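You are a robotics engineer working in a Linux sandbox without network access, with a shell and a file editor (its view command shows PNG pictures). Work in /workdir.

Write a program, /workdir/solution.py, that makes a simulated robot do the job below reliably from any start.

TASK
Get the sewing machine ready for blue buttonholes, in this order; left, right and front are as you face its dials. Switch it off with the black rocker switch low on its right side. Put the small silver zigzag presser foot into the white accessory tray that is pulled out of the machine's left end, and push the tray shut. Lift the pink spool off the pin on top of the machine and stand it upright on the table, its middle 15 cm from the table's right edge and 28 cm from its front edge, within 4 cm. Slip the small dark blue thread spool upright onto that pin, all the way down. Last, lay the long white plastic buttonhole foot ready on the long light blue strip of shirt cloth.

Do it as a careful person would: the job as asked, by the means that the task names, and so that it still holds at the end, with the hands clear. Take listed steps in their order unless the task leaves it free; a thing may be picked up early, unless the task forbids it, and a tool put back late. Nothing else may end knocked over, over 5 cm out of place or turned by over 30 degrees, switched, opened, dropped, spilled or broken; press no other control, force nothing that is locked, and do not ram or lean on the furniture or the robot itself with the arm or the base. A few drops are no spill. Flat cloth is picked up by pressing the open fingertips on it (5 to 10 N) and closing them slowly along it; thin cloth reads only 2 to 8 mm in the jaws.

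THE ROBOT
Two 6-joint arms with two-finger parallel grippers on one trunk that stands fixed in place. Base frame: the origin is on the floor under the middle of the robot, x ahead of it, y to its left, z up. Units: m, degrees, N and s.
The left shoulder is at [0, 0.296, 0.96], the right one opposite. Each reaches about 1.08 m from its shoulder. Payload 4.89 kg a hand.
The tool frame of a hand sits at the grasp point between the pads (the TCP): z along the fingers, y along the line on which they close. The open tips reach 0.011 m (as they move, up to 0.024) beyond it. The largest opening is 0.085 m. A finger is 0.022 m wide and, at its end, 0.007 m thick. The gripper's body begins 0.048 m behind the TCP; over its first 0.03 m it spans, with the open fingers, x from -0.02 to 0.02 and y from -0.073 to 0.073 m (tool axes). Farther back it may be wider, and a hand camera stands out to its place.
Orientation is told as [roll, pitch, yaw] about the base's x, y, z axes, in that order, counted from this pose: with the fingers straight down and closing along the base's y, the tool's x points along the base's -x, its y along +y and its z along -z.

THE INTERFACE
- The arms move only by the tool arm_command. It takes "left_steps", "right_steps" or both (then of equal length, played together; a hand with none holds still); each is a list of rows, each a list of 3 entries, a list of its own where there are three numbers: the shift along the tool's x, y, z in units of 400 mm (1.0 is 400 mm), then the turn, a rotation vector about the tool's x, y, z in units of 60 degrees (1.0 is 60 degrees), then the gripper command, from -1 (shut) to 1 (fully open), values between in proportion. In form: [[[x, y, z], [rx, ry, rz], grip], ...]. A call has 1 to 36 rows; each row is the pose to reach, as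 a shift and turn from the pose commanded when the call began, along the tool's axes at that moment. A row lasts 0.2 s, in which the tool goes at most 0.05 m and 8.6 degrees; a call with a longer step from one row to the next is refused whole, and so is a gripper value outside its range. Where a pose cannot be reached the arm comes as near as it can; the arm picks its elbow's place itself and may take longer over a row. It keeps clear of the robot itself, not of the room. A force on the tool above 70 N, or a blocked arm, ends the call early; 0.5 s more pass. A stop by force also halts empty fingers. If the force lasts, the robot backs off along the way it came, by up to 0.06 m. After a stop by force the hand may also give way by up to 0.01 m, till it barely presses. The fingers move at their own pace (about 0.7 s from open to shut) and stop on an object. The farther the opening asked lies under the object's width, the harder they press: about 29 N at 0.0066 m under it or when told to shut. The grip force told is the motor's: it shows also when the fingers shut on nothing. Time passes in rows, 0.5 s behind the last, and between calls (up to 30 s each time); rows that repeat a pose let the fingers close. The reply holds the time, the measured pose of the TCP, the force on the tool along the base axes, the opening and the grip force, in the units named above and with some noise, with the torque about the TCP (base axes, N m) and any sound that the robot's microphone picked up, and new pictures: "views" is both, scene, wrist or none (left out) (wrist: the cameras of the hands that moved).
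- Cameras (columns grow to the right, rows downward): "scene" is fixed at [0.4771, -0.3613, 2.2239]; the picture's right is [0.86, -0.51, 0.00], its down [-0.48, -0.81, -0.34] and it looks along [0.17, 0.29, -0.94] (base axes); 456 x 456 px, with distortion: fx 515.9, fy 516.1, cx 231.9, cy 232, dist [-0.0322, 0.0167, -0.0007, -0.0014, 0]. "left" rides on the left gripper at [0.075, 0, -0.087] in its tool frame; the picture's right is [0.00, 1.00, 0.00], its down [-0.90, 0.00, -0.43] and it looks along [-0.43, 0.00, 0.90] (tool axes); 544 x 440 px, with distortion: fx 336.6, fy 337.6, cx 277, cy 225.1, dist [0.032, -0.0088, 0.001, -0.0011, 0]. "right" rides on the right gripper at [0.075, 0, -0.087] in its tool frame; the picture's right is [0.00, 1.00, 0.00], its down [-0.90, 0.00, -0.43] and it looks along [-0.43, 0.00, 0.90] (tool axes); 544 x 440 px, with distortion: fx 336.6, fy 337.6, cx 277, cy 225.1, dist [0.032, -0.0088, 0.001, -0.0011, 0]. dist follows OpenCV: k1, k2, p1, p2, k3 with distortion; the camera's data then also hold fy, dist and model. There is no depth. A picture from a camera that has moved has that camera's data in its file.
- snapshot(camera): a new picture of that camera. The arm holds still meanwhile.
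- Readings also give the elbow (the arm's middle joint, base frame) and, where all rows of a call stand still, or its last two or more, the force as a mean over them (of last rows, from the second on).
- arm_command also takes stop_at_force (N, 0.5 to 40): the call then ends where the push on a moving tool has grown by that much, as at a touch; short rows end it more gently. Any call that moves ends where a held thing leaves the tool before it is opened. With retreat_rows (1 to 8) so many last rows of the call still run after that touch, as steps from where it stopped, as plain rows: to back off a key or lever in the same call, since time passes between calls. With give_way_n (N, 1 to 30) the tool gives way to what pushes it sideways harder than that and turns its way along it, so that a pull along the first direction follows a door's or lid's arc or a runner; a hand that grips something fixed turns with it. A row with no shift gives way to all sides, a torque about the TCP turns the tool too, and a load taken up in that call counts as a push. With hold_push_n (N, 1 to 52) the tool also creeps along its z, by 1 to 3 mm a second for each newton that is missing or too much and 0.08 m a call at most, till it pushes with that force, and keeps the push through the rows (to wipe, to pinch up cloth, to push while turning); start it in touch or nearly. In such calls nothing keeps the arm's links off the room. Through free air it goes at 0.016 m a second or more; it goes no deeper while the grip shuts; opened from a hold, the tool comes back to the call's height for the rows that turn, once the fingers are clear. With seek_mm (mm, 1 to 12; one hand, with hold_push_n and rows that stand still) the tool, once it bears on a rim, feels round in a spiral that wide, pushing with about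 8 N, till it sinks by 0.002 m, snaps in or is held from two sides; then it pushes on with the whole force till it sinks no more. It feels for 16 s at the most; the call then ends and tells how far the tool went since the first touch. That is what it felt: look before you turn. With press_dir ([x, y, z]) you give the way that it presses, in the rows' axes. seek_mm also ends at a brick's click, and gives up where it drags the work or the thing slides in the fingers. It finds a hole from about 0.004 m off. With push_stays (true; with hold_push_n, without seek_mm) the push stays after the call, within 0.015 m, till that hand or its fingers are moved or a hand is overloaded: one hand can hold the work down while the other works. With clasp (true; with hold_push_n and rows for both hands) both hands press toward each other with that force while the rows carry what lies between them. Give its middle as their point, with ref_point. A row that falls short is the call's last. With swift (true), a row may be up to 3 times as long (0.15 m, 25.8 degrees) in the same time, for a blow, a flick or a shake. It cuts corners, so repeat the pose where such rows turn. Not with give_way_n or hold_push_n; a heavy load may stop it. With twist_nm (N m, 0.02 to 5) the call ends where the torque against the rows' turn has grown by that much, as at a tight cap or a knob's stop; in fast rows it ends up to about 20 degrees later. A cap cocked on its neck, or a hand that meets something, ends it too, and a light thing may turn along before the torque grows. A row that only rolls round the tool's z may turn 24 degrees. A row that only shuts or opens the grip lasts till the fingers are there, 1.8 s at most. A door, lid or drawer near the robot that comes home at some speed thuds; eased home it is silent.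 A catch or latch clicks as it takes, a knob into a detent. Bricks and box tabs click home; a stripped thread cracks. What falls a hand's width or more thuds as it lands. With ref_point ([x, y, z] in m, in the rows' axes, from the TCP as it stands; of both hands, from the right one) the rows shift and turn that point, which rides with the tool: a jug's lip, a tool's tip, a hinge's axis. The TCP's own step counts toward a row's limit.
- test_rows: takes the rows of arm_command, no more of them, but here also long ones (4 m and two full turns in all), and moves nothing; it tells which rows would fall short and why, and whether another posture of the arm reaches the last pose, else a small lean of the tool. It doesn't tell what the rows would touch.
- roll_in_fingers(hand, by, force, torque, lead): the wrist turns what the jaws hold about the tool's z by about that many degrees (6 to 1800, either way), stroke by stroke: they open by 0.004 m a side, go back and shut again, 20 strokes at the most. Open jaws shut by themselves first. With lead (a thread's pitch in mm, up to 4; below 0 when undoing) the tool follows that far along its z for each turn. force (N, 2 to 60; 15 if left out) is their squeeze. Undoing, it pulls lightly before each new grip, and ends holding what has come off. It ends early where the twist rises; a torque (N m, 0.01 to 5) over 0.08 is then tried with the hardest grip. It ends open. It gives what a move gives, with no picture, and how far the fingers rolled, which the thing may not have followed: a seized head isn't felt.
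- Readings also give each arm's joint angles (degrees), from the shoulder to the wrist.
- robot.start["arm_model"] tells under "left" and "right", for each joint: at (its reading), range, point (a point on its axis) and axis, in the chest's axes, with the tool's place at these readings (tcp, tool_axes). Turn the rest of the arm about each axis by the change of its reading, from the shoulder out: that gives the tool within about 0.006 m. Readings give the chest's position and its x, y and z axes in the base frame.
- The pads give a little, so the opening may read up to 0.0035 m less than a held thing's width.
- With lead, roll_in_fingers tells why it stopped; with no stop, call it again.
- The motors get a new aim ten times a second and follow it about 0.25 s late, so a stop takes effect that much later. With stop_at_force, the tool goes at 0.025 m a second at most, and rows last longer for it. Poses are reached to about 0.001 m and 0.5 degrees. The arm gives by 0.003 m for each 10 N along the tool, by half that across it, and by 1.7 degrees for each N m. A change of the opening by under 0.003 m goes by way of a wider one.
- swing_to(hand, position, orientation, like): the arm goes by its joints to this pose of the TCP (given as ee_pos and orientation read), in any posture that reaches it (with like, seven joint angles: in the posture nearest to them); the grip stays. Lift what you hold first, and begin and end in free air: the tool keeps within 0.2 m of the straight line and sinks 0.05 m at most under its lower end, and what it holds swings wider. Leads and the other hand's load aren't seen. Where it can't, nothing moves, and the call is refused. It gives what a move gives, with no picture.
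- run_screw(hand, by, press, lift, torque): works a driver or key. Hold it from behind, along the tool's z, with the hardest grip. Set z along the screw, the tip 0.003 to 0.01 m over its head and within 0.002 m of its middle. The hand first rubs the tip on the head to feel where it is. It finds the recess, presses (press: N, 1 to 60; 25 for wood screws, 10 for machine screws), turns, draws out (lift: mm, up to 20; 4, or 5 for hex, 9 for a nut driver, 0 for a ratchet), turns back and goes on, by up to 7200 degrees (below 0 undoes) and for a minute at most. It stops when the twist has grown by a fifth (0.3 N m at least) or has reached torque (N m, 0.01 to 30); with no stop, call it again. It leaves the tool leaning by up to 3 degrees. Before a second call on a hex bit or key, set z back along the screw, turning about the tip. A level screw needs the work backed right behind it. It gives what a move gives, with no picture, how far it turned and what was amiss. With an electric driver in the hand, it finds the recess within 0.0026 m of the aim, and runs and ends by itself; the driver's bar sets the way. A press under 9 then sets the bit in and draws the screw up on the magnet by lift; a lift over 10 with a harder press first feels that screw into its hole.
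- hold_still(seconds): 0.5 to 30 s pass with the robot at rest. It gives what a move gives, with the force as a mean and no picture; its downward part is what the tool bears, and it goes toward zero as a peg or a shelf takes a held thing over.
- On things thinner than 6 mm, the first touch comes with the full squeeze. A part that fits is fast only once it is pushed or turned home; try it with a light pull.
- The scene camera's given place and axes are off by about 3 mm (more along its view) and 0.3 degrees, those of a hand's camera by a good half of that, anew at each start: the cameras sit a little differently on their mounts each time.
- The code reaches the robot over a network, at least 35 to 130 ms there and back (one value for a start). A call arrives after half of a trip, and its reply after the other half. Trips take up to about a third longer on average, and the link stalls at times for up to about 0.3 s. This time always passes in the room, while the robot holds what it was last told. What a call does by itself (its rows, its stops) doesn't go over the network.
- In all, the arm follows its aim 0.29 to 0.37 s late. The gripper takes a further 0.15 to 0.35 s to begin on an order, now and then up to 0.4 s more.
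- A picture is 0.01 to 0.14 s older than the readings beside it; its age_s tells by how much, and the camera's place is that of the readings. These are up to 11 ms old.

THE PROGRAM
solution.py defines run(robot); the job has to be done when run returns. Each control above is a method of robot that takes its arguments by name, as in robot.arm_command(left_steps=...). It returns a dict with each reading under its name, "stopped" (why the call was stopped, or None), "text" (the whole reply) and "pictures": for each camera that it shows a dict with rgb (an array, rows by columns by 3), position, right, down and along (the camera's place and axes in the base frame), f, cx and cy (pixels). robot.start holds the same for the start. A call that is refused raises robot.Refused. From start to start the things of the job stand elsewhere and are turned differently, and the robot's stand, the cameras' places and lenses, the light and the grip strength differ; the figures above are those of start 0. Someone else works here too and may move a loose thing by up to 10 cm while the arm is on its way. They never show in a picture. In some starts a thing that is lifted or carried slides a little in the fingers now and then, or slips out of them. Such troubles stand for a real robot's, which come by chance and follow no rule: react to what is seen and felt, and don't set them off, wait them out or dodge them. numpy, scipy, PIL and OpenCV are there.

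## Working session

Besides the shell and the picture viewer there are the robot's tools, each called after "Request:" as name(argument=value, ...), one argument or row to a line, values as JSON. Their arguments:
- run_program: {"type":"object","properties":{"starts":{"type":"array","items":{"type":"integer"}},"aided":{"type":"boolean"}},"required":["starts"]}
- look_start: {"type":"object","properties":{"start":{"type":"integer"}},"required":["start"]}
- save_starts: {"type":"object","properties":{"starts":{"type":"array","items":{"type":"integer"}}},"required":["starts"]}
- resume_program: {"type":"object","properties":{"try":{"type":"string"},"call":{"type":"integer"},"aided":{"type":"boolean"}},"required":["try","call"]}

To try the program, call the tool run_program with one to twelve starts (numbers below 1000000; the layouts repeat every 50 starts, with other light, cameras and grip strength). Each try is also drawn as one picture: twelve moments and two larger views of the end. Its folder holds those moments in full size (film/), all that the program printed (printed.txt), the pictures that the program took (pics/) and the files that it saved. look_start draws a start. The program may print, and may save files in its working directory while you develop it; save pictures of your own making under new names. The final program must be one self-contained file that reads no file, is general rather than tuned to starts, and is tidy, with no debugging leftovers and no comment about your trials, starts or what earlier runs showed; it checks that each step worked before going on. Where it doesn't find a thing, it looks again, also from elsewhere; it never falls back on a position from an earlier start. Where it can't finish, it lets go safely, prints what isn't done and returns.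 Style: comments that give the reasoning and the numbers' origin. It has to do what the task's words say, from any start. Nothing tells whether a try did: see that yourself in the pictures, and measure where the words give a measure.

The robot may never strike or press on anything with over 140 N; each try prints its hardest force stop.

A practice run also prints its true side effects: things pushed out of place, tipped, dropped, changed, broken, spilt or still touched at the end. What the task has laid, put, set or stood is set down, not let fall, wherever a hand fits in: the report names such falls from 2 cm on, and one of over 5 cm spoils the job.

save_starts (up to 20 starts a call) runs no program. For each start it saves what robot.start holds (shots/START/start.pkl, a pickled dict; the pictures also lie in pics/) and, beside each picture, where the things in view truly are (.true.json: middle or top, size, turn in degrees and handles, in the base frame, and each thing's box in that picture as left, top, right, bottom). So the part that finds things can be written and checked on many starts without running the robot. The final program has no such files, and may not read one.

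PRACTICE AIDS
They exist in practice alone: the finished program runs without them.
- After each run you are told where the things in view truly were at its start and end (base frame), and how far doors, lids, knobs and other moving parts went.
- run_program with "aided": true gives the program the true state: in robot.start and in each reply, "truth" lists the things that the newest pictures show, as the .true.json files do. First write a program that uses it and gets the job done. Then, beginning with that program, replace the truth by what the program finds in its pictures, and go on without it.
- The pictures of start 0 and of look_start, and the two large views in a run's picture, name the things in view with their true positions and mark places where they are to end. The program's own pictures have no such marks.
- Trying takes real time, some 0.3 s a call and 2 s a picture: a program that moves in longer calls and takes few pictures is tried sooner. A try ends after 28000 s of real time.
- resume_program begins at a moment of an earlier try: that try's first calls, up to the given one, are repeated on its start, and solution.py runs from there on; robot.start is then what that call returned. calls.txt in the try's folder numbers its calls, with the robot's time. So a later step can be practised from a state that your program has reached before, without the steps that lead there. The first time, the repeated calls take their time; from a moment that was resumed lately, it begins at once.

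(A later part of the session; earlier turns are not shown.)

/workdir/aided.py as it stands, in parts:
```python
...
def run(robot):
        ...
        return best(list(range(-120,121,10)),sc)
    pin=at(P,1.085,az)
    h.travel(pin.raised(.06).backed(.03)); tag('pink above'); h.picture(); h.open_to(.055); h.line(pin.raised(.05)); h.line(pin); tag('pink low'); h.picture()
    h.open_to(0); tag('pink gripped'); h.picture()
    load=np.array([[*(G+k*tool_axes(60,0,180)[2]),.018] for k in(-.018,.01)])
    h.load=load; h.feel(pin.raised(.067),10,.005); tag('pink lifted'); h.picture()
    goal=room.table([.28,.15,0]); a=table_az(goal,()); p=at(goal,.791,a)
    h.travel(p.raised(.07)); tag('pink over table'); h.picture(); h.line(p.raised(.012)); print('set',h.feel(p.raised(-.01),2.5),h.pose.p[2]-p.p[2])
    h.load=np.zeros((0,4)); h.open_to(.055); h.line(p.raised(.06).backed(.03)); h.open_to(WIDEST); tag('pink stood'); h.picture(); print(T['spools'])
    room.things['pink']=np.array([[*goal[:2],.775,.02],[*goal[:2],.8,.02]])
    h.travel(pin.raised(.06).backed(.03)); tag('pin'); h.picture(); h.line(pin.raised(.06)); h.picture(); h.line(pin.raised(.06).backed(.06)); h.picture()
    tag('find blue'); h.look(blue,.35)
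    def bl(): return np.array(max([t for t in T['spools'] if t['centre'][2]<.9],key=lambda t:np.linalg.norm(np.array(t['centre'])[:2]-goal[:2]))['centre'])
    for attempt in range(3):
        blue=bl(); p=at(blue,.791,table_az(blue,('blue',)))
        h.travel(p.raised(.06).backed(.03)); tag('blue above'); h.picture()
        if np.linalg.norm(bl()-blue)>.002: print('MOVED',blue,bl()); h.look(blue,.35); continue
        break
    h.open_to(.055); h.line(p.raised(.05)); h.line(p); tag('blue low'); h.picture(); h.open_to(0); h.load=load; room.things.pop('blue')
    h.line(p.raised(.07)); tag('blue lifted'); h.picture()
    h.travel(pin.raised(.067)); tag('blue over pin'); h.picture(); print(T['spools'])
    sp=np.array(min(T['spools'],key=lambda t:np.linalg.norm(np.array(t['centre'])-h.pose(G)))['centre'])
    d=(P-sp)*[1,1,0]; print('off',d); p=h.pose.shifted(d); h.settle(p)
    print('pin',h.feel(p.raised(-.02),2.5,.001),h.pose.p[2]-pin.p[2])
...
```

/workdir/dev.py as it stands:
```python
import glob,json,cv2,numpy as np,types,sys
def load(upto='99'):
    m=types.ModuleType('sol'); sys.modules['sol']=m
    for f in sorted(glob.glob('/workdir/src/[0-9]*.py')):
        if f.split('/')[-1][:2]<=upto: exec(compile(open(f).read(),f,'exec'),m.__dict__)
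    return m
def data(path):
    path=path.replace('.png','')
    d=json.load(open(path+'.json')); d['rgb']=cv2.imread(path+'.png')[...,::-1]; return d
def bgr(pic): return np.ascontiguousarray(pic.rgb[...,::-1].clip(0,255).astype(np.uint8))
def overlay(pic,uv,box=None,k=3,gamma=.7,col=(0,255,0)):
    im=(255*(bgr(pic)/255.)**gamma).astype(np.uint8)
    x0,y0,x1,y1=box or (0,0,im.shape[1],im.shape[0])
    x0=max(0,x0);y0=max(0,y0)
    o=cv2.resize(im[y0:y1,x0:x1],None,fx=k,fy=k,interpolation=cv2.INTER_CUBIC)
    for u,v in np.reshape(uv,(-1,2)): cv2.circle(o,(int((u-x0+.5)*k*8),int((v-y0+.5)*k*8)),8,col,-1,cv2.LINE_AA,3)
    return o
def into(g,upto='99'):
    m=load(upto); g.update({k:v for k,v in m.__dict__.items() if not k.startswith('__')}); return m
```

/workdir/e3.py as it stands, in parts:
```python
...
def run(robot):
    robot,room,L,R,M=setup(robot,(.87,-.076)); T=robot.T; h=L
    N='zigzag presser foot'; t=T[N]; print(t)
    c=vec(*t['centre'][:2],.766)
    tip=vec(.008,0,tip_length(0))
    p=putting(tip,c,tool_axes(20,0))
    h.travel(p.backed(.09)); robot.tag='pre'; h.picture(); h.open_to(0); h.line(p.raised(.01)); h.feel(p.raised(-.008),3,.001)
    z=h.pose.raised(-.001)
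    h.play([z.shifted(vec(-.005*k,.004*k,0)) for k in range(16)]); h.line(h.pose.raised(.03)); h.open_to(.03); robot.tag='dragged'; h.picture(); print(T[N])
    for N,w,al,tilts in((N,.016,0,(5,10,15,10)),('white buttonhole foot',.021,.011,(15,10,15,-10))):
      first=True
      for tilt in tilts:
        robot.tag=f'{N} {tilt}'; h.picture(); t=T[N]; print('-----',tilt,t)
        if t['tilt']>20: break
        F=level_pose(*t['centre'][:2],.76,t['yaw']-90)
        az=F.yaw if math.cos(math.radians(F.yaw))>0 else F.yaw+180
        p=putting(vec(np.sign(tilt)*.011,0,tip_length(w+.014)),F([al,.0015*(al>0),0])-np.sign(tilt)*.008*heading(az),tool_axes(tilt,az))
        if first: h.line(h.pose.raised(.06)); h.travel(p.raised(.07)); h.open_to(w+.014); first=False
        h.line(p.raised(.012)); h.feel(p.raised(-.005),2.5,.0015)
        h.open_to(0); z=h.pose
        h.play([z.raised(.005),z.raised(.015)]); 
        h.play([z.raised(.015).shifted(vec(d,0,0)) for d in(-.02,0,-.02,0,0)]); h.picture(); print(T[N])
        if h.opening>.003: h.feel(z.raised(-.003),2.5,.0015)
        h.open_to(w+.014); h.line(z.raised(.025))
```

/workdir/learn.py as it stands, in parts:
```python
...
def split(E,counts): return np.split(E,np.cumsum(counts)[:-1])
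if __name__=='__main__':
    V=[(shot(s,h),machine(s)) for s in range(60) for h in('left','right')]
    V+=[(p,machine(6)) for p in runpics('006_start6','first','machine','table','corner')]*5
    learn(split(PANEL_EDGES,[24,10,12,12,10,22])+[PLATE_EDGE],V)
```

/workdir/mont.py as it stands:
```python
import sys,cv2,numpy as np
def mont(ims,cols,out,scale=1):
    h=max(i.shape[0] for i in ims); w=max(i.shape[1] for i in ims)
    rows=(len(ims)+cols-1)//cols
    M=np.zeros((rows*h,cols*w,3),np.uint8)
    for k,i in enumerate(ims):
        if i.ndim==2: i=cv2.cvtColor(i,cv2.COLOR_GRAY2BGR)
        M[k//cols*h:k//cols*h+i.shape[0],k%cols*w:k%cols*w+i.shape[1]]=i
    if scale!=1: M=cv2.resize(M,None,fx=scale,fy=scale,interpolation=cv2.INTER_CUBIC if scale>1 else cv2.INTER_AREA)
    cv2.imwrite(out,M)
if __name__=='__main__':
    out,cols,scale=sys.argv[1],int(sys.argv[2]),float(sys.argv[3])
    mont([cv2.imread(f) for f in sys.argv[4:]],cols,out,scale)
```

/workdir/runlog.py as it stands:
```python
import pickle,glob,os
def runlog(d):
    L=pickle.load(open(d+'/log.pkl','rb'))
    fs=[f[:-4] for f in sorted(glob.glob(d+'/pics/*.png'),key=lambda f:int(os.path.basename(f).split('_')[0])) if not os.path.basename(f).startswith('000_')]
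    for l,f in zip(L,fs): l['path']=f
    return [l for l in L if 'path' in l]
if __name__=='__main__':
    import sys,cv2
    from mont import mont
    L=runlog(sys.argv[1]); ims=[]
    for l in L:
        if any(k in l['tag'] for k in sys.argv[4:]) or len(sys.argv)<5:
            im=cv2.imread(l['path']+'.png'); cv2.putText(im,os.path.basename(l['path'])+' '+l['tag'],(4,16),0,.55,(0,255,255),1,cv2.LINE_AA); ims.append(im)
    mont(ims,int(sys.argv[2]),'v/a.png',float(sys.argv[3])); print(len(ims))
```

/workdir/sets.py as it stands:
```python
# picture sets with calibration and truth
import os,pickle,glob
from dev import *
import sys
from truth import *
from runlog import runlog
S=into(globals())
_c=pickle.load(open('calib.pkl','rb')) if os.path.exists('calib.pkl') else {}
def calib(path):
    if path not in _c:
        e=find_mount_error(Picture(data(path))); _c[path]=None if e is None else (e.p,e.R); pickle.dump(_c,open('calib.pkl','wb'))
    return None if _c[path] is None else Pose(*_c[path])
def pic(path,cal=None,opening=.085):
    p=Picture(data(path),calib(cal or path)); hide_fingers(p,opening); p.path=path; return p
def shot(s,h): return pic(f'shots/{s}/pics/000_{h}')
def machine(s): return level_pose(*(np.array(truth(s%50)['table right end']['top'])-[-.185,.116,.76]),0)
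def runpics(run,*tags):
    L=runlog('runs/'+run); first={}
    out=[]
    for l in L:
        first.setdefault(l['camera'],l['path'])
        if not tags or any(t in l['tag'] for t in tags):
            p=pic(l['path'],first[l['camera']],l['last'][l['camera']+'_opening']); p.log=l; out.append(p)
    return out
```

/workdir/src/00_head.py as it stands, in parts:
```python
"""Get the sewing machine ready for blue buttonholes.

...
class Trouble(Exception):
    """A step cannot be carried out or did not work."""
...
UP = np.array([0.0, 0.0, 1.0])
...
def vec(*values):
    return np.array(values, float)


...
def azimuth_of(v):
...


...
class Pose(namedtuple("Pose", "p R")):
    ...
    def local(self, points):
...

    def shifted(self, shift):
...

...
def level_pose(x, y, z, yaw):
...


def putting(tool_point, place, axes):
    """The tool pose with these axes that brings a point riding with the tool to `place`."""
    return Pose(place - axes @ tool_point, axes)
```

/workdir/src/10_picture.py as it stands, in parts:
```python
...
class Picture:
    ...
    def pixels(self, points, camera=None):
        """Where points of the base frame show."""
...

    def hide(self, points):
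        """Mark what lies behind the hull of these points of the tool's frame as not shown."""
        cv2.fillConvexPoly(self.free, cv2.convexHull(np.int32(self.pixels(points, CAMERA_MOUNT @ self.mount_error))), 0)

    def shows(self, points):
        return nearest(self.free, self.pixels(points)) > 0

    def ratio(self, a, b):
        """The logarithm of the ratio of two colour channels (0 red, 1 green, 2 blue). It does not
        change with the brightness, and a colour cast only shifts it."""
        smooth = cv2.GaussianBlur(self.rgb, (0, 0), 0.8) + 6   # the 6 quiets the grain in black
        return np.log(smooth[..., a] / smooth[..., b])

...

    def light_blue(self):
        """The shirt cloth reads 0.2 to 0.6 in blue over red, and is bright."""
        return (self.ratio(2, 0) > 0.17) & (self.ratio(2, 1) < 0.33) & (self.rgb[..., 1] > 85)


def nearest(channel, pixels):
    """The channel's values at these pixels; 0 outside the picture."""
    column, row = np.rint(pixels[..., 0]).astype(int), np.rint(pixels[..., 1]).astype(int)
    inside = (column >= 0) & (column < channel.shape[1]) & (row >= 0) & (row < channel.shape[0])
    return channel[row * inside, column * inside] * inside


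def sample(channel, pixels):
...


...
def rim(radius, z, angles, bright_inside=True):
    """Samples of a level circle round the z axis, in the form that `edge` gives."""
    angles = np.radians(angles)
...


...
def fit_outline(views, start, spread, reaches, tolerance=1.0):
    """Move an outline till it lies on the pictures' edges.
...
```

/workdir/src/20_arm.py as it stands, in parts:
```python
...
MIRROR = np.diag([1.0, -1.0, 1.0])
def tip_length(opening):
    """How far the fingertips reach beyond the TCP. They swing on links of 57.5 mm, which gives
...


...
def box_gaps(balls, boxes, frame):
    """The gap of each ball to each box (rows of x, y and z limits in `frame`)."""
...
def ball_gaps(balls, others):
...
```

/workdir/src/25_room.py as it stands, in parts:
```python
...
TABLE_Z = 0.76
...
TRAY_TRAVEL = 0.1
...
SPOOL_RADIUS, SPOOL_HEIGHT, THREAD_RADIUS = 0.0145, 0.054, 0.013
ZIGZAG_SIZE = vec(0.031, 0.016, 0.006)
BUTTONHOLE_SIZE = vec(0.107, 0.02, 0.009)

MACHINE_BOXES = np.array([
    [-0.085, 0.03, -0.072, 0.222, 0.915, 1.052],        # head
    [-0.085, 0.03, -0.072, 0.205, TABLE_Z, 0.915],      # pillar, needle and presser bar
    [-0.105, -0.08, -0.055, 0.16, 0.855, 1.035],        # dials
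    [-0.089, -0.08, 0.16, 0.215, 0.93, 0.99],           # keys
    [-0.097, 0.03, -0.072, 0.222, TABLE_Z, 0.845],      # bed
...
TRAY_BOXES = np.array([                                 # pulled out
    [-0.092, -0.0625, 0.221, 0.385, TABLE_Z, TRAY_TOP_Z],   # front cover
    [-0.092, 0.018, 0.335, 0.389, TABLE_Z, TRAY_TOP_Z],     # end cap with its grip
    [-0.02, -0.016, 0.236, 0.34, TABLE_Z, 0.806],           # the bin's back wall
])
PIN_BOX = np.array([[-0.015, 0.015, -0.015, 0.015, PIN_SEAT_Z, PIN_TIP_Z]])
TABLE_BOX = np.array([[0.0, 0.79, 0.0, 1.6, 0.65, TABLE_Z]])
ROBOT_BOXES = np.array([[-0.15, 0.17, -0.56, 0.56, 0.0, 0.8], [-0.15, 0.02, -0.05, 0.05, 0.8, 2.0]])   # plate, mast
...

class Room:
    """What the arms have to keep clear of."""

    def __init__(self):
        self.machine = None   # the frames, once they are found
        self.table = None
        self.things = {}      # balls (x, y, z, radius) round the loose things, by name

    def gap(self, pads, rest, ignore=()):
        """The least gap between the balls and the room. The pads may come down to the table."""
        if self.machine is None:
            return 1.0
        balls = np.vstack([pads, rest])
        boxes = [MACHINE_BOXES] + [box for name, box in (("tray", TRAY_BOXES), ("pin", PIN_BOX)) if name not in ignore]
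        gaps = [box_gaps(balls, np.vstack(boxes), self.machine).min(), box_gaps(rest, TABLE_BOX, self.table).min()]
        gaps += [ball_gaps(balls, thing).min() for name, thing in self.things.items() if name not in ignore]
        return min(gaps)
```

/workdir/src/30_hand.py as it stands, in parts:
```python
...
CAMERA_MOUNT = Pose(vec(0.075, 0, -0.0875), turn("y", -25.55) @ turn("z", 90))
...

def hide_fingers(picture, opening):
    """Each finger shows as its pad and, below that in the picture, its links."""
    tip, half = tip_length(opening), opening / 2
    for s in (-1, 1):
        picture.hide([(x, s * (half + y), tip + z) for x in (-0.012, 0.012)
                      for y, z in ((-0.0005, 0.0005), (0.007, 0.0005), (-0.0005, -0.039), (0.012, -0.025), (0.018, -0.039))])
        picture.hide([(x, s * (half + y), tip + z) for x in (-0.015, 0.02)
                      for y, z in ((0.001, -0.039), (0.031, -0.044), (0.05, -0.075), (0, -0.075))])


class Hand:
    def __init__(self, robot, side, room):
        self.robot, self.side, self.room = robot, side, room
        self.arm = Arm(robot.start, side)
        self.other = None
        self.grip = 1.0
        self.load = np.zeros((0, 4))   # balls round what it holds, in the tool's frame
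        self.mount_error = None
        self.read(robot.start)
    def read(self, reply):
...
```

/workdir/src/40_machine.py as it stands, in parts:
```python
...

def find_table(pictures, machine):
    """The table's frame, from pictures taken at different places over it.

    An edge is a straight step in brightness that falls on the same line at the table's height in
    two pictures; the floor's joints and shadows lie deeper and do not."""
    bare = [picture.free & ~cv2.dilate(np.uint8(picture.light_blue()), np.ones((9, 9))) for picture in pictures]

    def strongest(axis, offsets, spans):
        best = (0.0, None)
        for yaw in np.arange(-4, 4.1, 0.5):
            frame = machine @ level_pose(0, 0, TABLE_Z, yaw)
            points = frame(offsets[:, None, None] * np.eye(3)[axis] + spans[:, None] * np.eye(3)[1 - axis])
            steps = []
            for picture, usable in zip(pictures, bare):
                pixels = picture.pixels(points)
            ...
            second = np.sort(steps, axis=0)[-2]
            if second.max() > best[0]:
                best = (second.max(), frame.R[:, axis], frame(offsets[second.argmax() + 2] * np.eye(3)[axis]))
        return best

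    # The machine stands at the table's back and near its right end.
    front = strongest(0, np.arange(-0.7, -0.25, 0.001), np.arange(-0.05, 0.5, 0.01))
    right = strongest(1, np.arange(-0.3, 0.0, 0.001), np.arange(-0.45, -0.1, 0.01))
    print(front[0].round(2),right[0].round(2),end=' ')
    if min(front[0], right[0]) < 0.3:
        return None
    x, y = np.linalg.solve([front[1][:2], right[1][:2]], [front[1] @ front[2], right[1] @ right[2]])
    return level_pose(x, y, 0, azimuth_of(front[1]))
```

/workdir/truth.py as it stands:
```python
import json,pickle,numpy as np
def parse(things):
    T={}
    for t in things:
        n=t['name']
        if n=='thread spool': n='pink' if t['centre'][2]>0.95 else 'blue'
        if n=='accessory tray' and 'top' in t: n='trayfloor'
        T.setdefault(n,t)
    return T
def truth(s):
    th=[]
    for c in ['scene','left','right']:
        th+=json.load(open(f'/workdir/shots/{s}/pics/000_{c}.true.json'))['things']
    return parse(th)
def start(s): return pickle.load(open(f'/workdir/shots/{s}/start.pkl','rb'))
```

```bash
cd /workdir && cat > t6.py <<'E'
from sets import *
from mont import mont
ims=[]
for s in (2,10,14,19,20,0,9,25):
  for h in('left','right'):
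    p=shot(s,h); M=machine(s)
    X,Y=np.meshgrid(np.arange(-.6,-.2,.001),np.arange(-.16,.3,.001),indexing='ij')
    uv=p.pixels(M(np.stack([X,Y,0*X+.76],-1))).astype(np.float32)
    im=cv2.remap(bgr(p),uv[...,0],uv[...,1],cv2.INTER_CUBIC); im=(255*(im/255.)**.7).astype(np.uint8)
    cv2.putText(im,f'{s} {h} {M.local(p.camera.p).round(2)}',(4,16),0,.5,(0,255,255)); ims.append(im)
mont(ims,4,'v/a.png')
E
python3 t6.py
```

```text
(no output)
```

View /workdir/v/a.png

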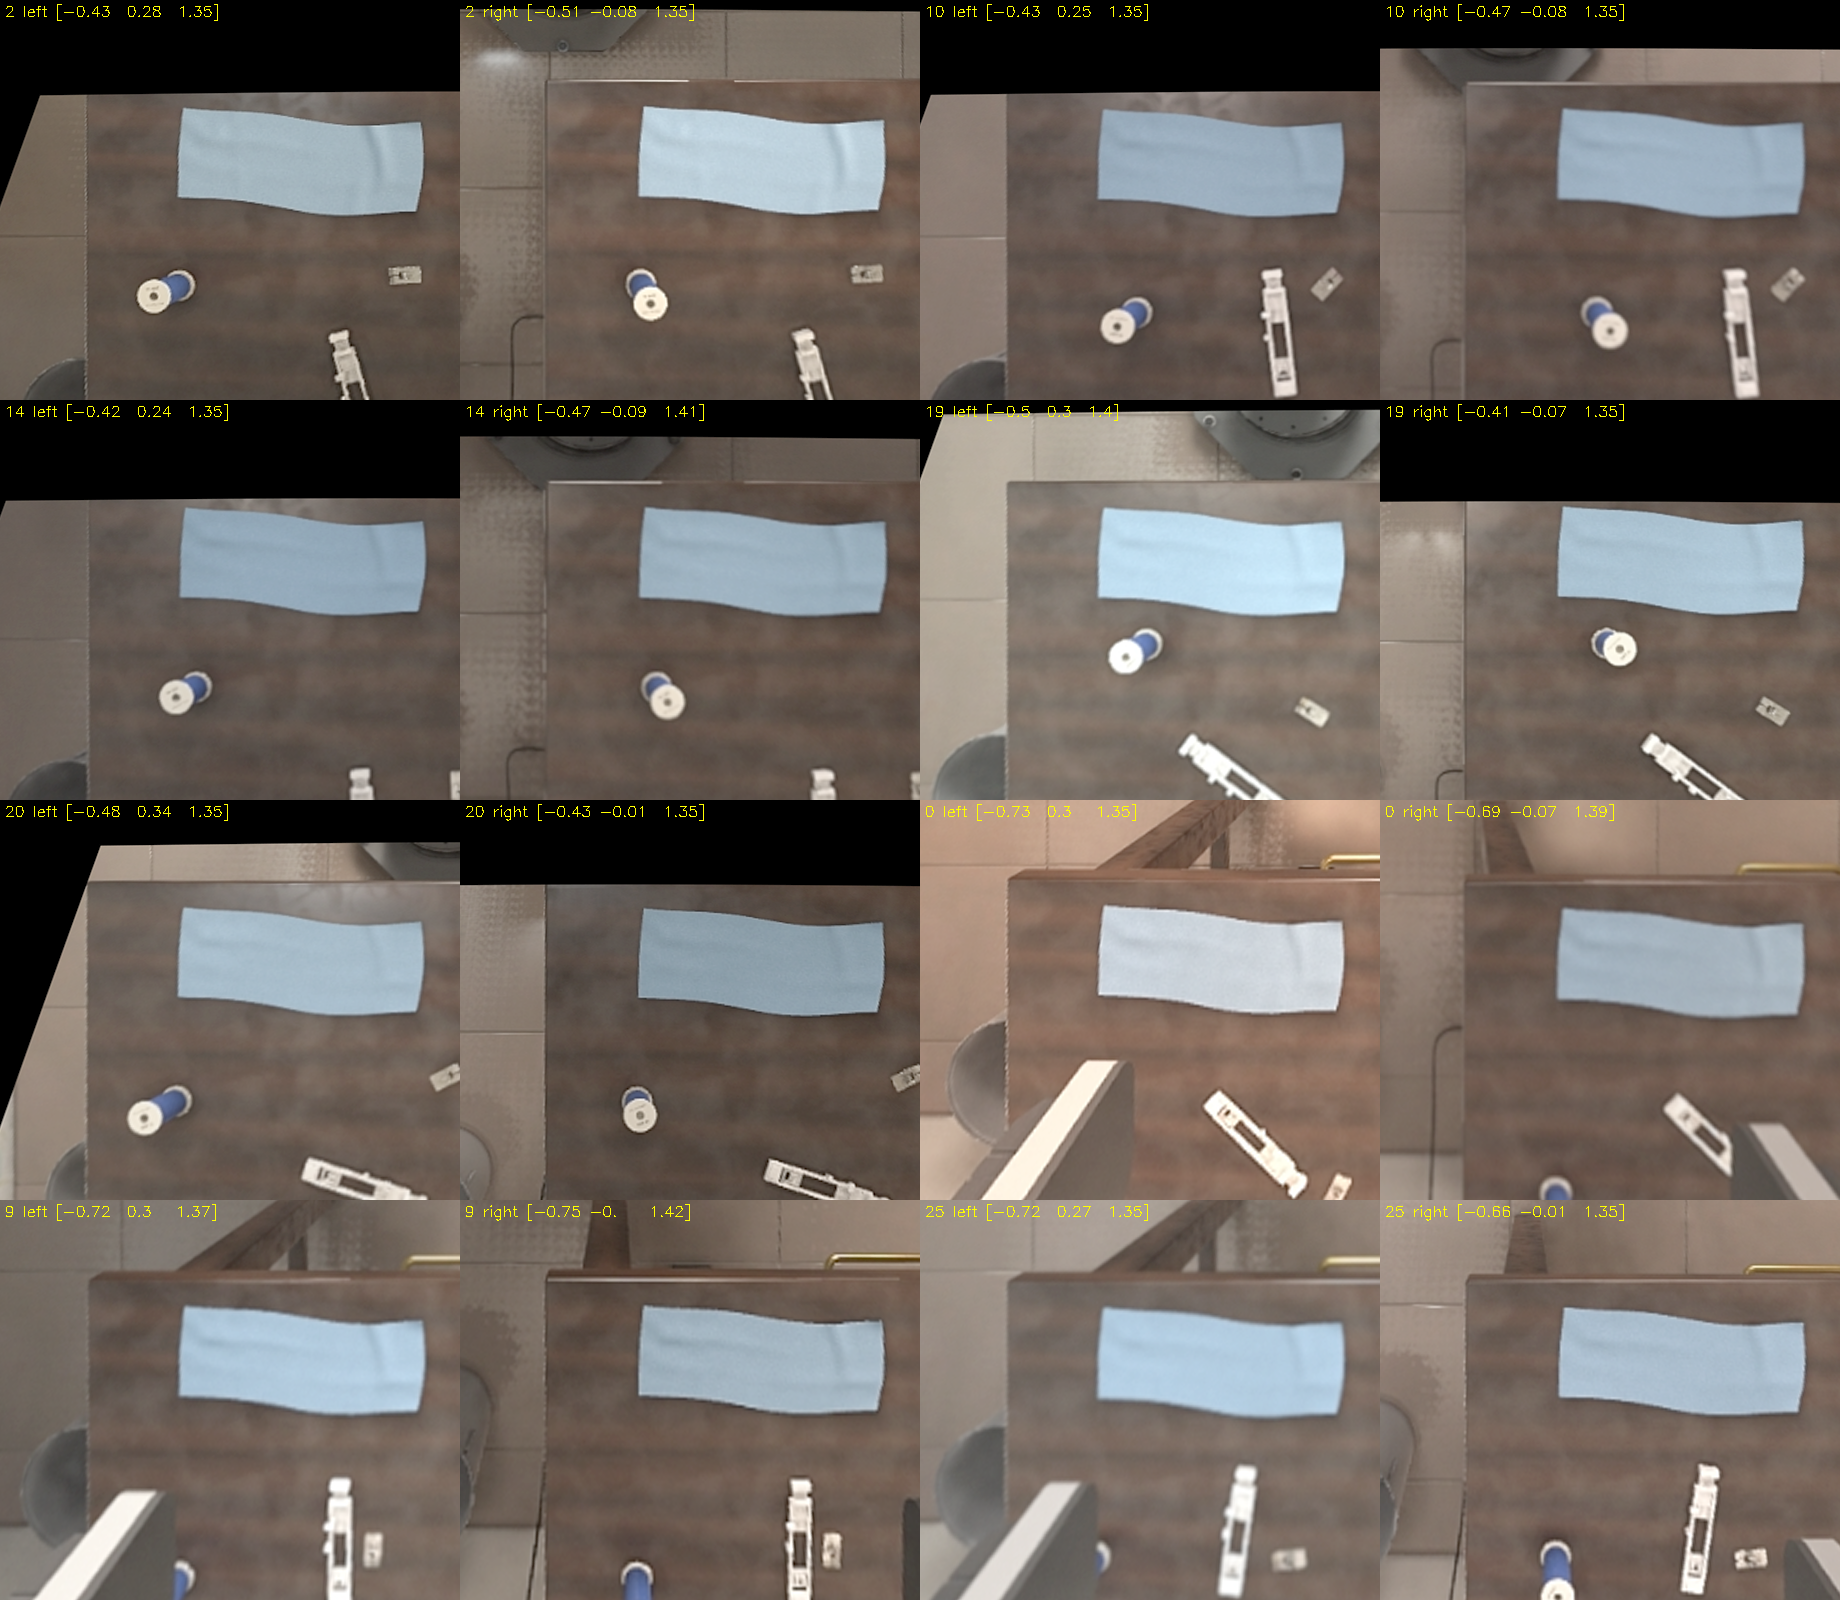

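```bash
cd /workdir && python3 - <<'E'
s=open('/workdir/src/25_room.py').read()
a=s.index('class Room:')
s=s[:a]+'''class Room:
    """What the arms have to keep clear of."""

    def __init__(self):
        self.machine = None   # the frames, once they are found
        self.table = None
        self.tray_out = TRAY_TRAVEL
        self.things = {}      # balls (x, y, z, radius) round the loose things, by name

    def boxes(self, ignore=()):
        tray = TRAY_BOXES + (self.tray_out - TRAY_TRAVEL) * vec(0, 0, 1, 1, 0, 0)
        return np.vstack([MACHINE_BOXES] + [box for name, box in (("tray", tray), ("pin", PIN_BOX)) if name not in ignore])

    def gap(self, pads, rest, ignore=()):
        """The least gap between the balls and the room. The pads may come down to the table."""
        if self.machine is None:
            return 1.0
        balls = np.vstack([pads, rest])
        gaps = [box_gaps(balls, self.boxes(ignore), self.machine).min(), box_gaps(rest, TABLE_BOX, self.machine).min()]
        gaps += [ball_gaps(balls, thing).min() for name, thing in self.things.items() if name not in ignore]
        return min(gaps)

    def in_sight(self, eye, points):
        """Which of the points the machine does not hide from `eye`."""
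        eye = self.machine.local(eye)
        rays = self.machine.local(points) - eye
        rays[rays == 0] = 1e-9
        clear = np.ones(points.shape[:-1], bool)
        for box in self.boxes():
            low, high = (box[0::2] - eye) / rays, (box[1::2] - eye) / rays
            clear &= np.minimum(low, high).max(axis=-1).clip(min=0) > np.maximum(low, high).min(axis=-1).clip(max=1)
        return clear


'''
s=s.replace("TABLE_BOX = np.array([[0.0, 0.79, 0.0, 1.6, 0.65, TABLE_Z]])","TABLE_BOX = np.array([[-0.56, 0.28, -0.08, 1.6, 0.65, TABLE_Z]])")
s=s.replace('''ZIGZAG_SIZE = vec(0.031, 0.016, 0.006)
BUTTONHOLE_SIZE = vec(0.107, 0.02, 0.009)
''','')
open('/workdir/src/25_room.py','w').write(s)
s=open('/workdir/src/10_picture.py').read()
a=s.index('    def light_blue'); b=s.index('def nearest')
s=s[:a].rstrip()+'\n\n\n'+s[b:]
a=s.index('    def hide('); b=s.index('    def shows')
s=s[:a]+'''    def hide(self, points, camera=None):
        """Mark the hull of these points as not showing what lies behind them."""
        cv2.fillConvexPoly(self.free, cv2.convexHull(np.int32(self.pixels(points, camera)).reshape(-1, 2)), 0)

    def shows(self, points, camera=None):
        return nearest(self.free, self.pixels(points, camera)) > 0

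'''+s[s.index('    def ratio'):]
open('/workdir/src/10_picture.py','w').write(s)
s=open('/workdir/src/30_hand.py').read()
a=s.index('def hide_fingers'); b=s.index('class Hand:')
s=s[:a]+'''def hide_fingers(picture, opening):
    """Each finger shows as its pad and, below that in the picture, its links."""
    tip, half = tip_length(opening), opening / 2
    pad = [(x, half + y, tip + z) for x in (-0.012, 0.012)
           for y, z in ((-0.0005, 0.0005), (0.007, 0.0005), (-0.0005, -0.039), (0.012, -0.025), (0.018, -0.039))]
    links = [(x, half + y, tip + z) for x in (-0.015, 0.02)
             for y, z in ((0.001, -0.039), (0.031, -0.044), (0.05, -0.075), (0, -0.075))]
    for part, side in itertools.product((pad, links), (np.eye(3), MIRROR)):
        picture.hide(part @ side, CAMERA_MOUNT @ picture.mount_error)


'''+s[b:]
open('/workdir/src/30_hand.py','w').write(s)
s=open('/workdir/src/40_machine.py').read()
s=s.replace('''    bare = [picture.free & ~cv2.dilate(np.uint8(picture.light_blue()), np.ones((9, 9))) for picture in pictures]
''','''    bare = [picture.free & ~cv2.dilate(np.uint8(Colours(picture, machine).cloth), np.ones((9, 9))) for picture in pictures]
''').replace("    print(front[0].round(2),right[0].round(2),end=' ')\n","")
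s=s.replace('''def find_table(''','''class Colours:
    """Masks of the things' colours. They are judged against the table's wood in the same picture,
    which takes out the camera's brightness and colour cast."""

    def __init__(self, picture, machine):
        pixels = picture.pixels(machine(grid(np.arange(-0.5, -0.1, 0.01), np.arange(-0.06, 0.6, 0.01), TABLE_Z)))
        pixels = pixels[nearest(picture.free, pixels) > 0]
        if len(pixels) < 10:
            raise Trouble("the table is not in the picture")
        # The wood is the darker part of what shows there.
        greys = sample(picture.grey, pixels)
        pixels = pixels[greys <= 1.5 * np.percentile(greys, 20)]
        blue, red = picture.ratio(2, 0), picture.ratio(0, 1)
        self.light = picture.grey / np.median(sample(picture.grey, pixels))
        bluer, redder = blue - np.median(sample(blue, pixels)), red - np.median(sample(red, pixels))
        # Against the wood, the cloth reads 0.5 to 0.65 bluer, the blue thread about 0.9 and white
        # plastic under 0.35; white that is clipped reads as no colour at all.
        self.cloth = (bluer > 0.4) & (blue > 0.04) & (self.light > 1.7)
        self.white = (self.light > 2.0) & ~self.cloth & (redder < 0.25)
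        self.thread = {"blue": (bluer > 0.62) & (picture.ratio(2, 1) > 0.26), "pink": redder > 0.4}


def find_table(''')
open('/workdir/src/40_machine.py','w').write(s)
s=open('/workdir/src/00_head.py').read()
s=s.replace('''def putting(''','''def grid(xs, ys, z=0.0):
    """Points at one height, indexed by x and y."""
    return np.stack(np.broadcast_arrays(np.asarray(xs, float)[:, None], np.asarray(ys, float), z), axis=-1)


def putting(''')
open('/workdir/src/00_head.py','w').write(s)
E
cat > src/45_things.py <<'E'


# ---------------------------------------------------------------------------------------------
# Seeing the loose things
# ---------------------------------------------------------------------------------------------
# A foot's frame lies on the table under its middle, with x along it. Its parts are rectangles
# (x from, x to, y from, y to) in millimetres, measured on rectified pictures of it.

ZIGZAG_BODY = [(-15.5, 15.5, -8, 8)]
BUTTONHOLE_BODY = [(-53.5, 53.5, 7, 10.4), (-53.5, 53.5, -10.4, -7),    # the rails
                   (-53.5, -21, -7, 7), (17, 53.5, -7, 7),              # between them, beside the window
                   (-72, -53.5, -8, 8),                                 # the button guide
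                   (-31, -25, -14.5, -10), (-9, -4, -14.5, -10)]        # two tabs on one rail
CLOTH_SIZE = vec(0.24, 0.09)


def stencil(body, margin):
    """A mask with one pixel a millimetre, indexed by x and y, with the thing's middle at its centre."""
    half = math.ceil(np.abs(body).max() + margin) + 2
    x, y = np.ogrid[-half:half + 1, -half:half + 1]
    return np.clip(sum(np.clip(np.minimum(x - x0, x1 - x) + 0.5, 0, 1) * np.clip(np.minimum(y - y0, y1 - y) + 0.5, 0, 1)
                       for x0, x1, y0, y1 in body), 0, 1).astype(np.float32)


def matches(feature, mask, margin, yaws, count):
    """Where a map is high under a mask and low in a margin round it: the best (x, y, yaw), in map
    pixels and degrees."""
    border = cv2.dilate(mask, cv2.getStructuringElement(cv2.MORPH_ELLIPSE, (2 * margin + 1,) * 2)) - mask
    kernel = mask / mask.sum() - border / border.sum()
    centre = (len(mask) // 2,) * 2
    scores = np.array([cv2.filter2D(feature, -1, cv2.warpAffine(kernel, cv2.getRotationMatrix2D(centre, yaw, 1), mask.shape),
                                    borderType=cv2.BORDER_CONSTANT) for yaw in yaws])
    best, found = scores.max(axis=0), []
    for _ in range(count):
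        x, y = np.unravel_index(best.argmax(), best.shape)
        found.append((x, y, yaws[scores[:, x, y].argmax()]))
        cv2.circle(best, (int(y), int(x)), 15, -1, -1)
    return found


def spool_edges(eye):
    """The spool's top flange and its hole, and the side of the lower flange that faces `eye`, in
    the spool's frame: that lies in the middle of its underside, with z along its axis."""
    angles = np.arange(0, 360, 10)
    return np.vstack([rim(SPOOL_RADIUS, SPOOL_HEIGHT - FLANGE / 2, angles), rim(HOLE_RADIUS, SPOOL_HEIGHT, angles[::2], False)])


def spool_balls(spool):
    return np.c_[spool([(0, 0, z) for z in (0.008, 0.027, 0.046)]), np.full(3, 0.0175)]


def foot_balls(foot, body):
    """Balls in the foot's corners and along its sides."""
    points = [(x, y, 3) for x0, x1, y0, y1 in body for y in {min(y0 + 3, y1 - 3), max(y0 + 3, y1 - 3)}
              for x in np.linspace(x0 + 3, x1 - 3, math.ceil((x1 - x0) / 7))]
    return np.c_[foot(np.array(points) / 1000), np.full(len(points), 0.004)]


class TableView:
    """The loose things that one picture shows on the table. Each is None if it does not show."""

    def __init__(self, picture, room):
        self.picture, self.room = picture, room
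        self.colours = Colours(picture, room.machine)
        # Maps have one pixel a millimetre, and reach from the table's edges to beside the machine.
        self.points = room.table(grid(np.arange(600) / 1000, np.arange(650) / 1000, TABLE_Z))
        self.spools = self.find_upright_spools()
        for spool in self.spools.values():
            picture.hide(spool([rim(SPOOL_RADIUS + 0.002, z, range(0, 360, 30))[:, 0] for z in (0, SPOOL_HEIGHT)]))
        self.buttonhole_foot = self.find_buttonhole_foot()
        self.zigzag_foot = self.find_zigzag_foot()

    def map(self, channel, height):
        """The channel as it would look from straight above if all lay at this height."""
        points = self.points + height * UP
        fine = self.picture.focal[0] * 0.001 / (self.picture.camera.p[2] - TABLE_Z)
        pixels = self.picture.pixels(points).astype(np.float32)
        shown = cv2.remap(self.picture.free, pixels, None, cv2.INTER_NEAREST)
        shown &= cv2.resize(np.uint8(self.room.in_sight(self.picture.camera.p, points[2::5, 2::5])), shown.shape[::-1])
        return cv2.remap(cv2.GaussianBlur(np.float32(channel), (0, 0), 0.45 * max(fine, 1)), pixels, None, cv2.INTER_LINEAR) * shown

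    def frame(self, x, y, yaw):
        return self.room.table @ level_pose(x / 1000, y / 1000, TABLE_Z, yaw)

    def mean(self, feature, frame, part):
        """The mean of a map over a rectangle of a thing's frame."""
        x0, x1, y0, y1 = part
        points = frame(grid(np.arange(x0, x1 + 0.1), np.arange(y0, y1 + 0.1)) / 1000)
        return nearest(feature, self.room.table.local(points)[..., 1::-1] * 1000).mean()

    def refined(self, feature, mask, margin, x, y, yaw):
        """The best match to the degree, close to a rough one."""
        half = len(mask) // 2 + 4
        patch = cv2.getRectSubPix(feature, (2 * half + 1,) * 2, (float(y), float(x)))
        dx, dy, yaw = matches(patch, mask, margin, np.arange(yaw - 10, yaw + 10.1), 1)[0]
        return self.frame(x + dx - half, y + dy - half, yaw)

    def find_upright_spools(self):
        """A white disc with a dark hole at the spool's height, and thread of one colour below it."""
        picture = self.picture
        white = self.map(self.colours.white, SPOOL_HEIGHT)
        radius = np.hypot(*np.ogrid[-22:23, -22:23]) / 1000
        spools = {}
        for x, y, _ in matches(white, np.float32((radius > HOLE_RADIUS) & (radius < SPOOL_RADIUS)), 4, [0], 4):
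            spool = fit_upright_spool(picture, self.frame(x, y, 0))
            if spool is not None:
                spools.setdefault(thread_colour(picture, self.colours.thread, spool), spool)
        return spools

    def find_buttonhole_foot(self):
        white = self.map(self.colours.white, 0.004)
        mask = stencil(BUTTONHOLE_BODY, 6)
        for found in matches(white, mask, 6, np.arange(0, 360, 6), 3):
            foot = self.refined(white, mask, 6, *found)
            solid = min(self.mean(white, foot, part) for part in ((-70, -55, -6, 6), (-50, -24, -8, 8), (20, 51, -8, 8)))
            beside = max(self.mean(white, foot, part) for part in ((-50, 50, 15, 18), (0, 50, -18, -15), (-14, 10, -2, 2)))
            self.dbg_b=(solid,beside)
            if solid > 0.55 and beside < 0.4:
                return foot
        return None

    def find_zigzag_foot(self):
        """It is a mirror: bright, dark or speckled, but nowhere as smooth and even as the wood.
        Its length tells it from the spare bobbin and the buttons."""
        picture = self.picture
        level = np.log(picture.grey + 8)
        width = 2 * int(picture.focal[0] * 0.03 / (picture.camera.p[2] - TABLE_Z)) + 1
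        ground = cv2.medianBlur(np.uint8(45 * level), min(width, 201)) / 45
        odd = self.map(np.clip((np.abs(cv2.GaussianBlur(level, (0, 0), 0.6) - ground) - 0.08) / 0.25, 0, 1), 0.002)
        if self.buttonhole_foot is not None:
            for ball in self.room.table.local(foot_balls(self.buttonhole_foot, BUTTONHOLE_BODY)[:, :3]):
                cv2.circle(odd, (round(1000 * ball[1]), round(1000 * ball[0])), 8, 0, -1)
        self.odd=odd
        mask = stencil(ZIGZAG_BODY, 4)
        rated = []
        for found in matches(odd, mask, 4, np.arange(0, 180, 12), 6):
            foot = self.refined(odd, mask, 4, *found)
            solid = min(self.mean(odd, foot, (x - 3, x + 3, y - 3, y + 3)) for x in (-11, 0, 11) for y in (-4, 4))
            beside = max(self.mean(odd, foot, part)
                         for part in ((-14, 14, 12, 14), (-14, 14, -14, -12), (20, 22, -7, 7), (-22, -20, -7, 7)))
            rated.append((solid - beside, len(rated), foot))
        self.dbg_z=sorted(rated,reverse=True)
        score, _, foot = max(rated)
        return foot if score > 0.25 else None


def fit_upright_spool(picture, guess):
    """The frame of a spool that stands about at `guess`."""
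    edges = spool_edges(None)
    edges = edges[picture.shows(guess(edges[:, 0]))]
    if len(edges) < 36:
        return None
    fit = fit_outline([(picture.shade, 0.8, lambda values: picture.pixels(guess(edges) + [*values, 0]))],
                      [0, 0], [0.003, 0.003], [4, 2])
    return guess.shifted([*fit.values, 0]) if fit.support > 0.65 else None


def thread_colour(picture, threads, spool):
    """The name of the thread that shows on the spool's side, or None."""
    facing = azimuth_of(spool.local(picture.camera.p))
    side = spool([rim(THREAD_RADIUS, z, facing + vec(-30, 0, 30))[:, 0] for z in np.arange(0.005, 0.04, 0.005)])
    shares = {name: nearest(mask, picture.pixels(side)).mean() for name, mask in threads.items()}
    name = max(shares, key=shares.get)
    return name if shares[name] > 0.15 else None
E
sed -i 's/^SPOOL_RADIUS, SPOOL_HEIGHT, THREAD_RADIUS = .*/SPOOL_RADIUS, SPOOL_HEIGHT, THREAD_RADIUS = 0.0145, 0.054, 0.0135\nFLANGE, HOLE_RADIUS = 0.002, 0.0038/' src/25_room.py
cat >> sets.py <<'E'
def room_of(s):
    r=Room(); r.machine=machine(s); r.table=r.machine.shifted(vec(-.515,-.074,0)); return r
E
cat > t6.py <<'E'
from sets import *
import time
def err(f,t,per,dy=0):
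    if f is None: return None
    F=level_pose(*t['centre'][:2],.76,t['yaw']-90); d=F.local(f.p)*1000
    return (round(d[0]),round(d[1]-dy),round((f.yaw-F.yaw+per/2)%per-per/2))
def report(name,p,room,T):
    t0=time.time(); z=T['zigzag presser foot']; b=T['white buttonhole foot']; sp=T['blue']
    vis=[int(p.shows(np.array(t['centre']))) for t in(z,b,sp)]
    V=TableView(p,room)
    print(name,vis,'Z',err(V.zigzag_foot,z,180),[round(float(r[0]),2) for r in V.dbg_z[:2]],'B',err(V.buttonhole_foot,b,360,1.6),np.round(V.dbg_b,2),'S',{k:((v.p-sp['centre'])[:2]*1000).round(1).tolist() for k,v in V.spools.items()},round(time.time()-t0,1))
    return V
if __name__=='__main__':
  for p in runpics('006_start6','corner','table','zigzag','pink stood','find blue','blue above','buttonhole'): report(p.log['tag'],p,room_of(6),truth(6))
  for s in range(0,60): report(s,shot(s,'left'),room_of(s),truth(s%50))
E
python3 t6.py
```

```text
corner [0, 1, 1] Z (105, 118, 74) [0.77, 0.13] B (0, -1, 0) [0.89 0.  ] S {None: [1.1, -0.4]} 3.2
table [1, 1, 1] Z (104, 117, 74) [0.5, 0.41] B (2, 0, 0) [0.88 0.  ] S {'blue': [0.6, -0.2]} 2.8
find zigzag [1, 1, 1] Z (105, 116, 47) [0.52, 0.12] B (1, 0, 0) [0.88 0.  ] S {'blue': [0.3, 0.3]} 2.9
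above zigzag [1, 1, 0] Z (1, 0, 1) [0.59, 0.26] B (0, 2, 0) [0.89 0.  ] S {} 3.1
low zigzag [1, 0, 0] Z None [0.05, -0.04] B None [0.18 0.14] S {} 3.5
held zigzag [1, 1, 1] Z None [-0.01, -0.01] B None [0. 0.] S {} 3.2
pink over table [1, 1, 0] Z (102, 118, -81) [0.46, 0.33] B None [1. 1.] S {} 3.1
pink stood [1, 1, 0] Z (101, 119, -73) [0.44, 0.24] B (0, 1, 0) [0.83 0.  ] S {} 2.9
find blue [1, 1, 1] Z None [0.15, 0.09] B (1, 0, 0) [0.88 0.  ] S {'pink': [91.9, 37.1], None: [0.2, -0.5]} 3.4
blue above [1, 1, 1] Z None [-0.04, -0.05] B (0, 2, 0) [0.88 0.  ] S {} 3.2
find buttonhole [1, 1, 1] Z (103, 117, 74) [0.54, 0.1] B (1, 0, 0) [0.87 0.  ] S {'pink': [91.5, 36.9]} 3.2
above buttonhole [1, 1, 0] Z None [0.1, -0.11] B (1, 0, 0) [0.89 0.  ] S {} 2.9
low buttonhole [1, 1, 0] Z None [0.01, 0.01] B (0, 1, 0) [0.89 0.01] S {} 2.6
0 [1, 1, 0] Z (-2, -2, -1) [0.91, 0.84] B (2, -2, -1) [0.9  0.01] S {} 2.8
1 [1, 1, 1] Z (0, 0, 2) [0.78, 0.21] B (1, 2, 1) [0.88 0.01] S {'blue': [0.1, 0.0]} 2.6
2 [1, 1, 1] Z (0, -1, 1) [0.9, 0.64] B (-1, 0, 0) [0.83 0.  ] S {'blue': [-0.4, -0.2]} 2.5
3 [1, 1, 1] Z (0, -1, 0) [0.88, 0.65] B (0, 0, 0) [0.84 0.01] S {'blue': [0.7, -0.2]} 2.4
4 [1, 1, 1] Z (144, -156, -37) [0.57, 0.47] B (-1, 0, 0) [0.89 0.  ] S {'blue': [-0.7, -0.6]} 2.3
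5 [1, 1, 1] Z (-43, -51, -69) [0.44, 0.3] B (-1, -1, 0) [0.93 0.  ] S {'blue': [-1.5, -2.3]} 2.7
6 [1, 1, 1] Z (-1, 0, 0) [0.66, 0.44] B (-2, 0, 0) [0.88 0.  ] S {'blue': [-0.7, -0.3]} 2.3
7 [1, 1, 1] Z (210, -212, -49) [0.3, 0.26] B None [1. 1.] S {'blue': [-0.6, 1.9], None: [-81.4, 183.8]} 2.6
8 [1, 1, 1] Z (-1, -3, -2) [0.96, 0.67] B (-1, 4, 0) [0.91 0.01] S {'blue': [-3.3, -1.0]} 2.4
9 [1, 1, 0] Z (102, 45, 3) [0.7, 0.3] B (-3, 1, 0) [0.98 0.01] S {} 2.4
10 [1, 1, 1] Z (0, 0, -2) [0.97, 0.65] B (0, 0, 1) [0.93 0.  ] S {'blue': [0.3, -0.2]} 2.4
11 [1, 1, 1] Z (-1, -2, 0) [0.82, 0.77] B (3, -1, 0) [0.94 0.  ] S {'blue': [-1.4, -0.5]} 2.3
12 [1, 1, 1] Z (1, 0, -1) [0.92, 0.63] B (-1, -2, 0) [0.88 0.  ] S {'blue': [-1.3, 2.1]} 2.5
13 [1, 1, 1] Z (-73, 108, 25) [0.37, -0.04] B (2, 2, 0) [1.   0.04] S {'blue': [1.1, 2.2]} 2.4
14 [1, 1, 1] Z (-2, 1, -2) [0.98, 0.64] B (-1, 1, 0) [0.92 0.  ] S {'blue': [-1.6, 1.1]} 2.4
15 [1, 1, 1] Z (1, 1, 0) [0.9, 0.51] B (0, 1, 0) [0.92 0.  ] S {'blue': [-1.0, 0.4]} 2.4
16 [1, 1, 1] Z (0, -1, 0) [0.95, 0.68] B (2, 1, 0) [0.92 0.  ] S {'blue': [-1.1, -0.6]} 2.8
17 [1, 1, 1] Z (2, 2, 1) [0.83, 0.79] B (-3, 1, 0) [0.92 0.  ] S {'blue': [-3.0, 0.9]} 2.6
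18 [1, 1, 1] Z (-1, -2, -3) [0.87, 0.82] B (-3, -1, 0) [0.9 0. ] S {'blue': [-1.4, -1.2]} 2.7
19 [1, 1, 1] Z (1, -1, -1) [0.76, 0.63] B (-1, 1, 0) [0.92 0.  ] S {'blue': [-1.2, -0.1]} 2.6
20 [1, 1, 1] Z (-113, -145, 49) [0.73, 0.44] B (2, 0, 0) [0.91 0.01] S {'blue': [-1.4, -0.7]} 2.8
21 [1, 1, 1] Z (63, 121, -81) [0.26, 0.14] B (0, 0, 0) [0.99 0.01] S {} 3.1
22 [1, 1, 1] Z (2, 5, 0) [0.85, 0.75] B (-2, -2, 0) [0.89 0.  ] S {'blue': [-3.1, 0.9]} 2.8
23 [1, 1, 1] Z (87, -31, 10) [0.43, 0.23] B (3, 1, 0) [0.96 0.  ] S {'blue': [-2.0, -1.2]} 3.1
24 [1, 1, 1] Z (2, 1, -1) [0.9, 0.44] B (2, -1, 0) [0.96 0.  ] S {'blue': [-1.4, 0.2]} 2.6
25 [1, 1, 0] Z (-30, 106, 84) [0.6, 0.25] B (0, -1, 0) [1. 0.] S {} 2.7
26 [1, 1, 1] Z (-170, 46, -9) [0.75, 0.73] B (0, -2, 1) [0.89 0.02] S {'blue': [-1.1, 0.0]} 2.8
27 [1, 1, 0] Z (-32, -41, -69) [0.7, 0.37] B (-1, 0, 1) [1.   0.14] S {None: [106.2, 273.9]} 3.3
28 [1, 1, 1] Z (96, -147, -33) [0.64, 0.31] B (0, 1, 0) [0.94 0.02] S {'blue': [-0.1, 0.5]} 3.3
29 [1, 1, 1] Z (0, -1, 2) [0.87, 0.75] B (0, 1, 0) [0.9 0. ] S {'blue': [-0.1, -0.2]} 2.8
30 [1, 1, 1] Z (-124, -159, 64) [0.34, 0.27] B (-1, 0, 0) [0.98 0.01] S {'blue': [-0.1, -0.2]} 2.7
31 [1, 1, 1] Z (-2, -1, 1) [0.91, 0.79] B (3, 0, 0) [0.95 0.  ] S {'blue': [-1.0, 1.6]} 2.9
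32 [1, 1, 1] Z (-62, 114, -42) [0.45, 0.29] B (-1, 0, 0) [0.97 0.01] S {'blue': [-0.0, 1.3]} 3.1
33 [1, 1, 1] Z (-1, -2, -1) [0.91, 0.68] B (3, 0, 0) [0.87 0.  ] S {'blue': [-2.0, -1.7]} 3.4
34 [1, 1, 1] Z (1, -1, 1) [0.89, 0.66] B (2, -1, 0) [0.88 0.  ] S {'blue': [-0.5, 1.3]} 3.6
35 [1, 1, 1] Z (2, 1, 4) [0.83, 0.64] B (-1, 3, 0) [0.89 0.01] S {'blue': [-2.9, -0.8]} 3.2
36 [1, 1, 1] Z (-1, 3, -2) [0.89, 0.45] B (0, -4, -1) [0.86 0.02] S {'blue': [-2.0, -0.1]} 3.1
37 [1, 1, 1] Z (0, 3, -1) [0.82, 0.8] B (2, -2, 0) [0.87 0.01] S {'blue': [-2.7, -0.3]} 3.9
38 [1, 1, 1] Z (-2, 2, 0) [0.93, 0.58] B (-1, -3, -1) [0.87 0.  ] S {'blue': [-0.0, 4.0]} 3.7
39 [1, 1, 1] Z (2, 3, 0) [0.88, 0.64] B (4, 2, 0) [0.87 0.  ] S {'blue': [-1.2, -4.1]} 3.6
40 [1, 1, 1] Z (-2, -1, -2) [0.92, 0.74] B (-2, 0, 0) [0.92 0.  ] S {'blue': [-1.4, 0.6]} 3.7
41 [1, 1, 1] Z (-127, -109, 56) [0.43, 0.28] B (2, 1, 0) [0.94 0.  ] S {'blue': [0.4, -1.5]} 3.9
42 [1, 1, 1] Z (3, 2, -1) [0.88, 0.22] B (-1, 1, 0) [1. 0.] S {} 3.9
43 [1, 1, 1] Z (1, -1, -4) [0.9, 0.51] B (2, -2, -1) [0.95 0.02] S {'blue': [-0.5, -1.1]} 3.6
44 [1, 1, 1] Z (1, 0, 1) [0.88, 0.67] B (-1, 2, -1) [0.88 0.01] S {'blue': [-2.1, 0.1]} 3.7
45 [1, 1, 1] Z (-78, -182, 74) [0.62, 0.58] B (0, 2, 0) [0.88 0.  ] S {'blue': [-0.6, 0.4]} 3.8
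46 [1, 1, 1] Z (0, 1, -1) [0.94, 0.68] B (-1, 1, 0) [0.94 0.  ] S {'blue': [-1.5, 2.2]} 3.6
47 [1, 1, 1] Z (0, 2, 2) [0.83, 0.43] B (-2, -2, 0) [0.96 0.  ] S {'blue': [-0.7, -2.8]} 4.0
48 [1, 1, 1] Z (0, 1, -1) [0.93, 0.59] B (1, 2, 0) [0.89 0.  ] S {'blue': [-0.9, -0.5]} 3.6
49 [1, 1, 1] Z (-1, 2, 1) [0.86, 0.55] B (0, -2, 0) [0.92 0.  ] S {'blue': [-2.3, -0.1]} 3.6
50 [1, 1, 0] Z (63, 22, 18) [0.77, 0.2] B (1, 0, -1) [0.96 0.02] S {} 3.7
51 [1, 1, 1] Z (1, -1, 3) [0.85, 0.44] B (-1, 0, 0) [0.94 0.01] S {'blue': [-0.3, -0.8]} 3.5
52 [1, 1, 1] Z (-1, -2, 2) [0.96, 0.72] B (-2, 2, 0) [0.86 0.  ] S {'blue': [-2.1, 1.0]} 3.4
53 [1, 1, 1] Z (63, -155, -73) [0.68, 0.26] B (1, -1, 0) [0.89 0.01] S {'blue': [-0.5, -2.2]} 3.2
54 [1, 1, 1] Z (0, 0, 1) [0.97, 0.77] B (-1, 0, 0) [0.93 0.01] S {'blue': [-0.9, -0.6]} 2.9
55 [1, 1, 1] Z (-1, 1, -2) [0.95, 0.65] B (-1, 0, 0) [0.9 0. ] S {'blue': [-1.8, 0.4]} 2.6
56 [1, 1, 1] Z (104, 114, 29) [0.64, 0.62] B (-2, 0, 0) [0.89 0.  ] S {'blue': [-0.8, -0.7]} 3.3
57 [1, 1, 1] Z (-2, -2, -4) [0.95, 0.64] B (3, 1, 0) [0.89 0.  ] S {'blue': [-1.5, 2.3]} 3.4
58 [1, 1, 1] Z (0, -1, -2) [0.94, 0.74] B (-1, 1, 1) [0.91 0.02] S {'blue': [-0.1, -0.9]} 2.8
59 [1, 1, 0] Z (104, 41, -6) [0.8, 0.64] B (-1, -1, 0) [0.91 0.01] S {} 3.1
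```

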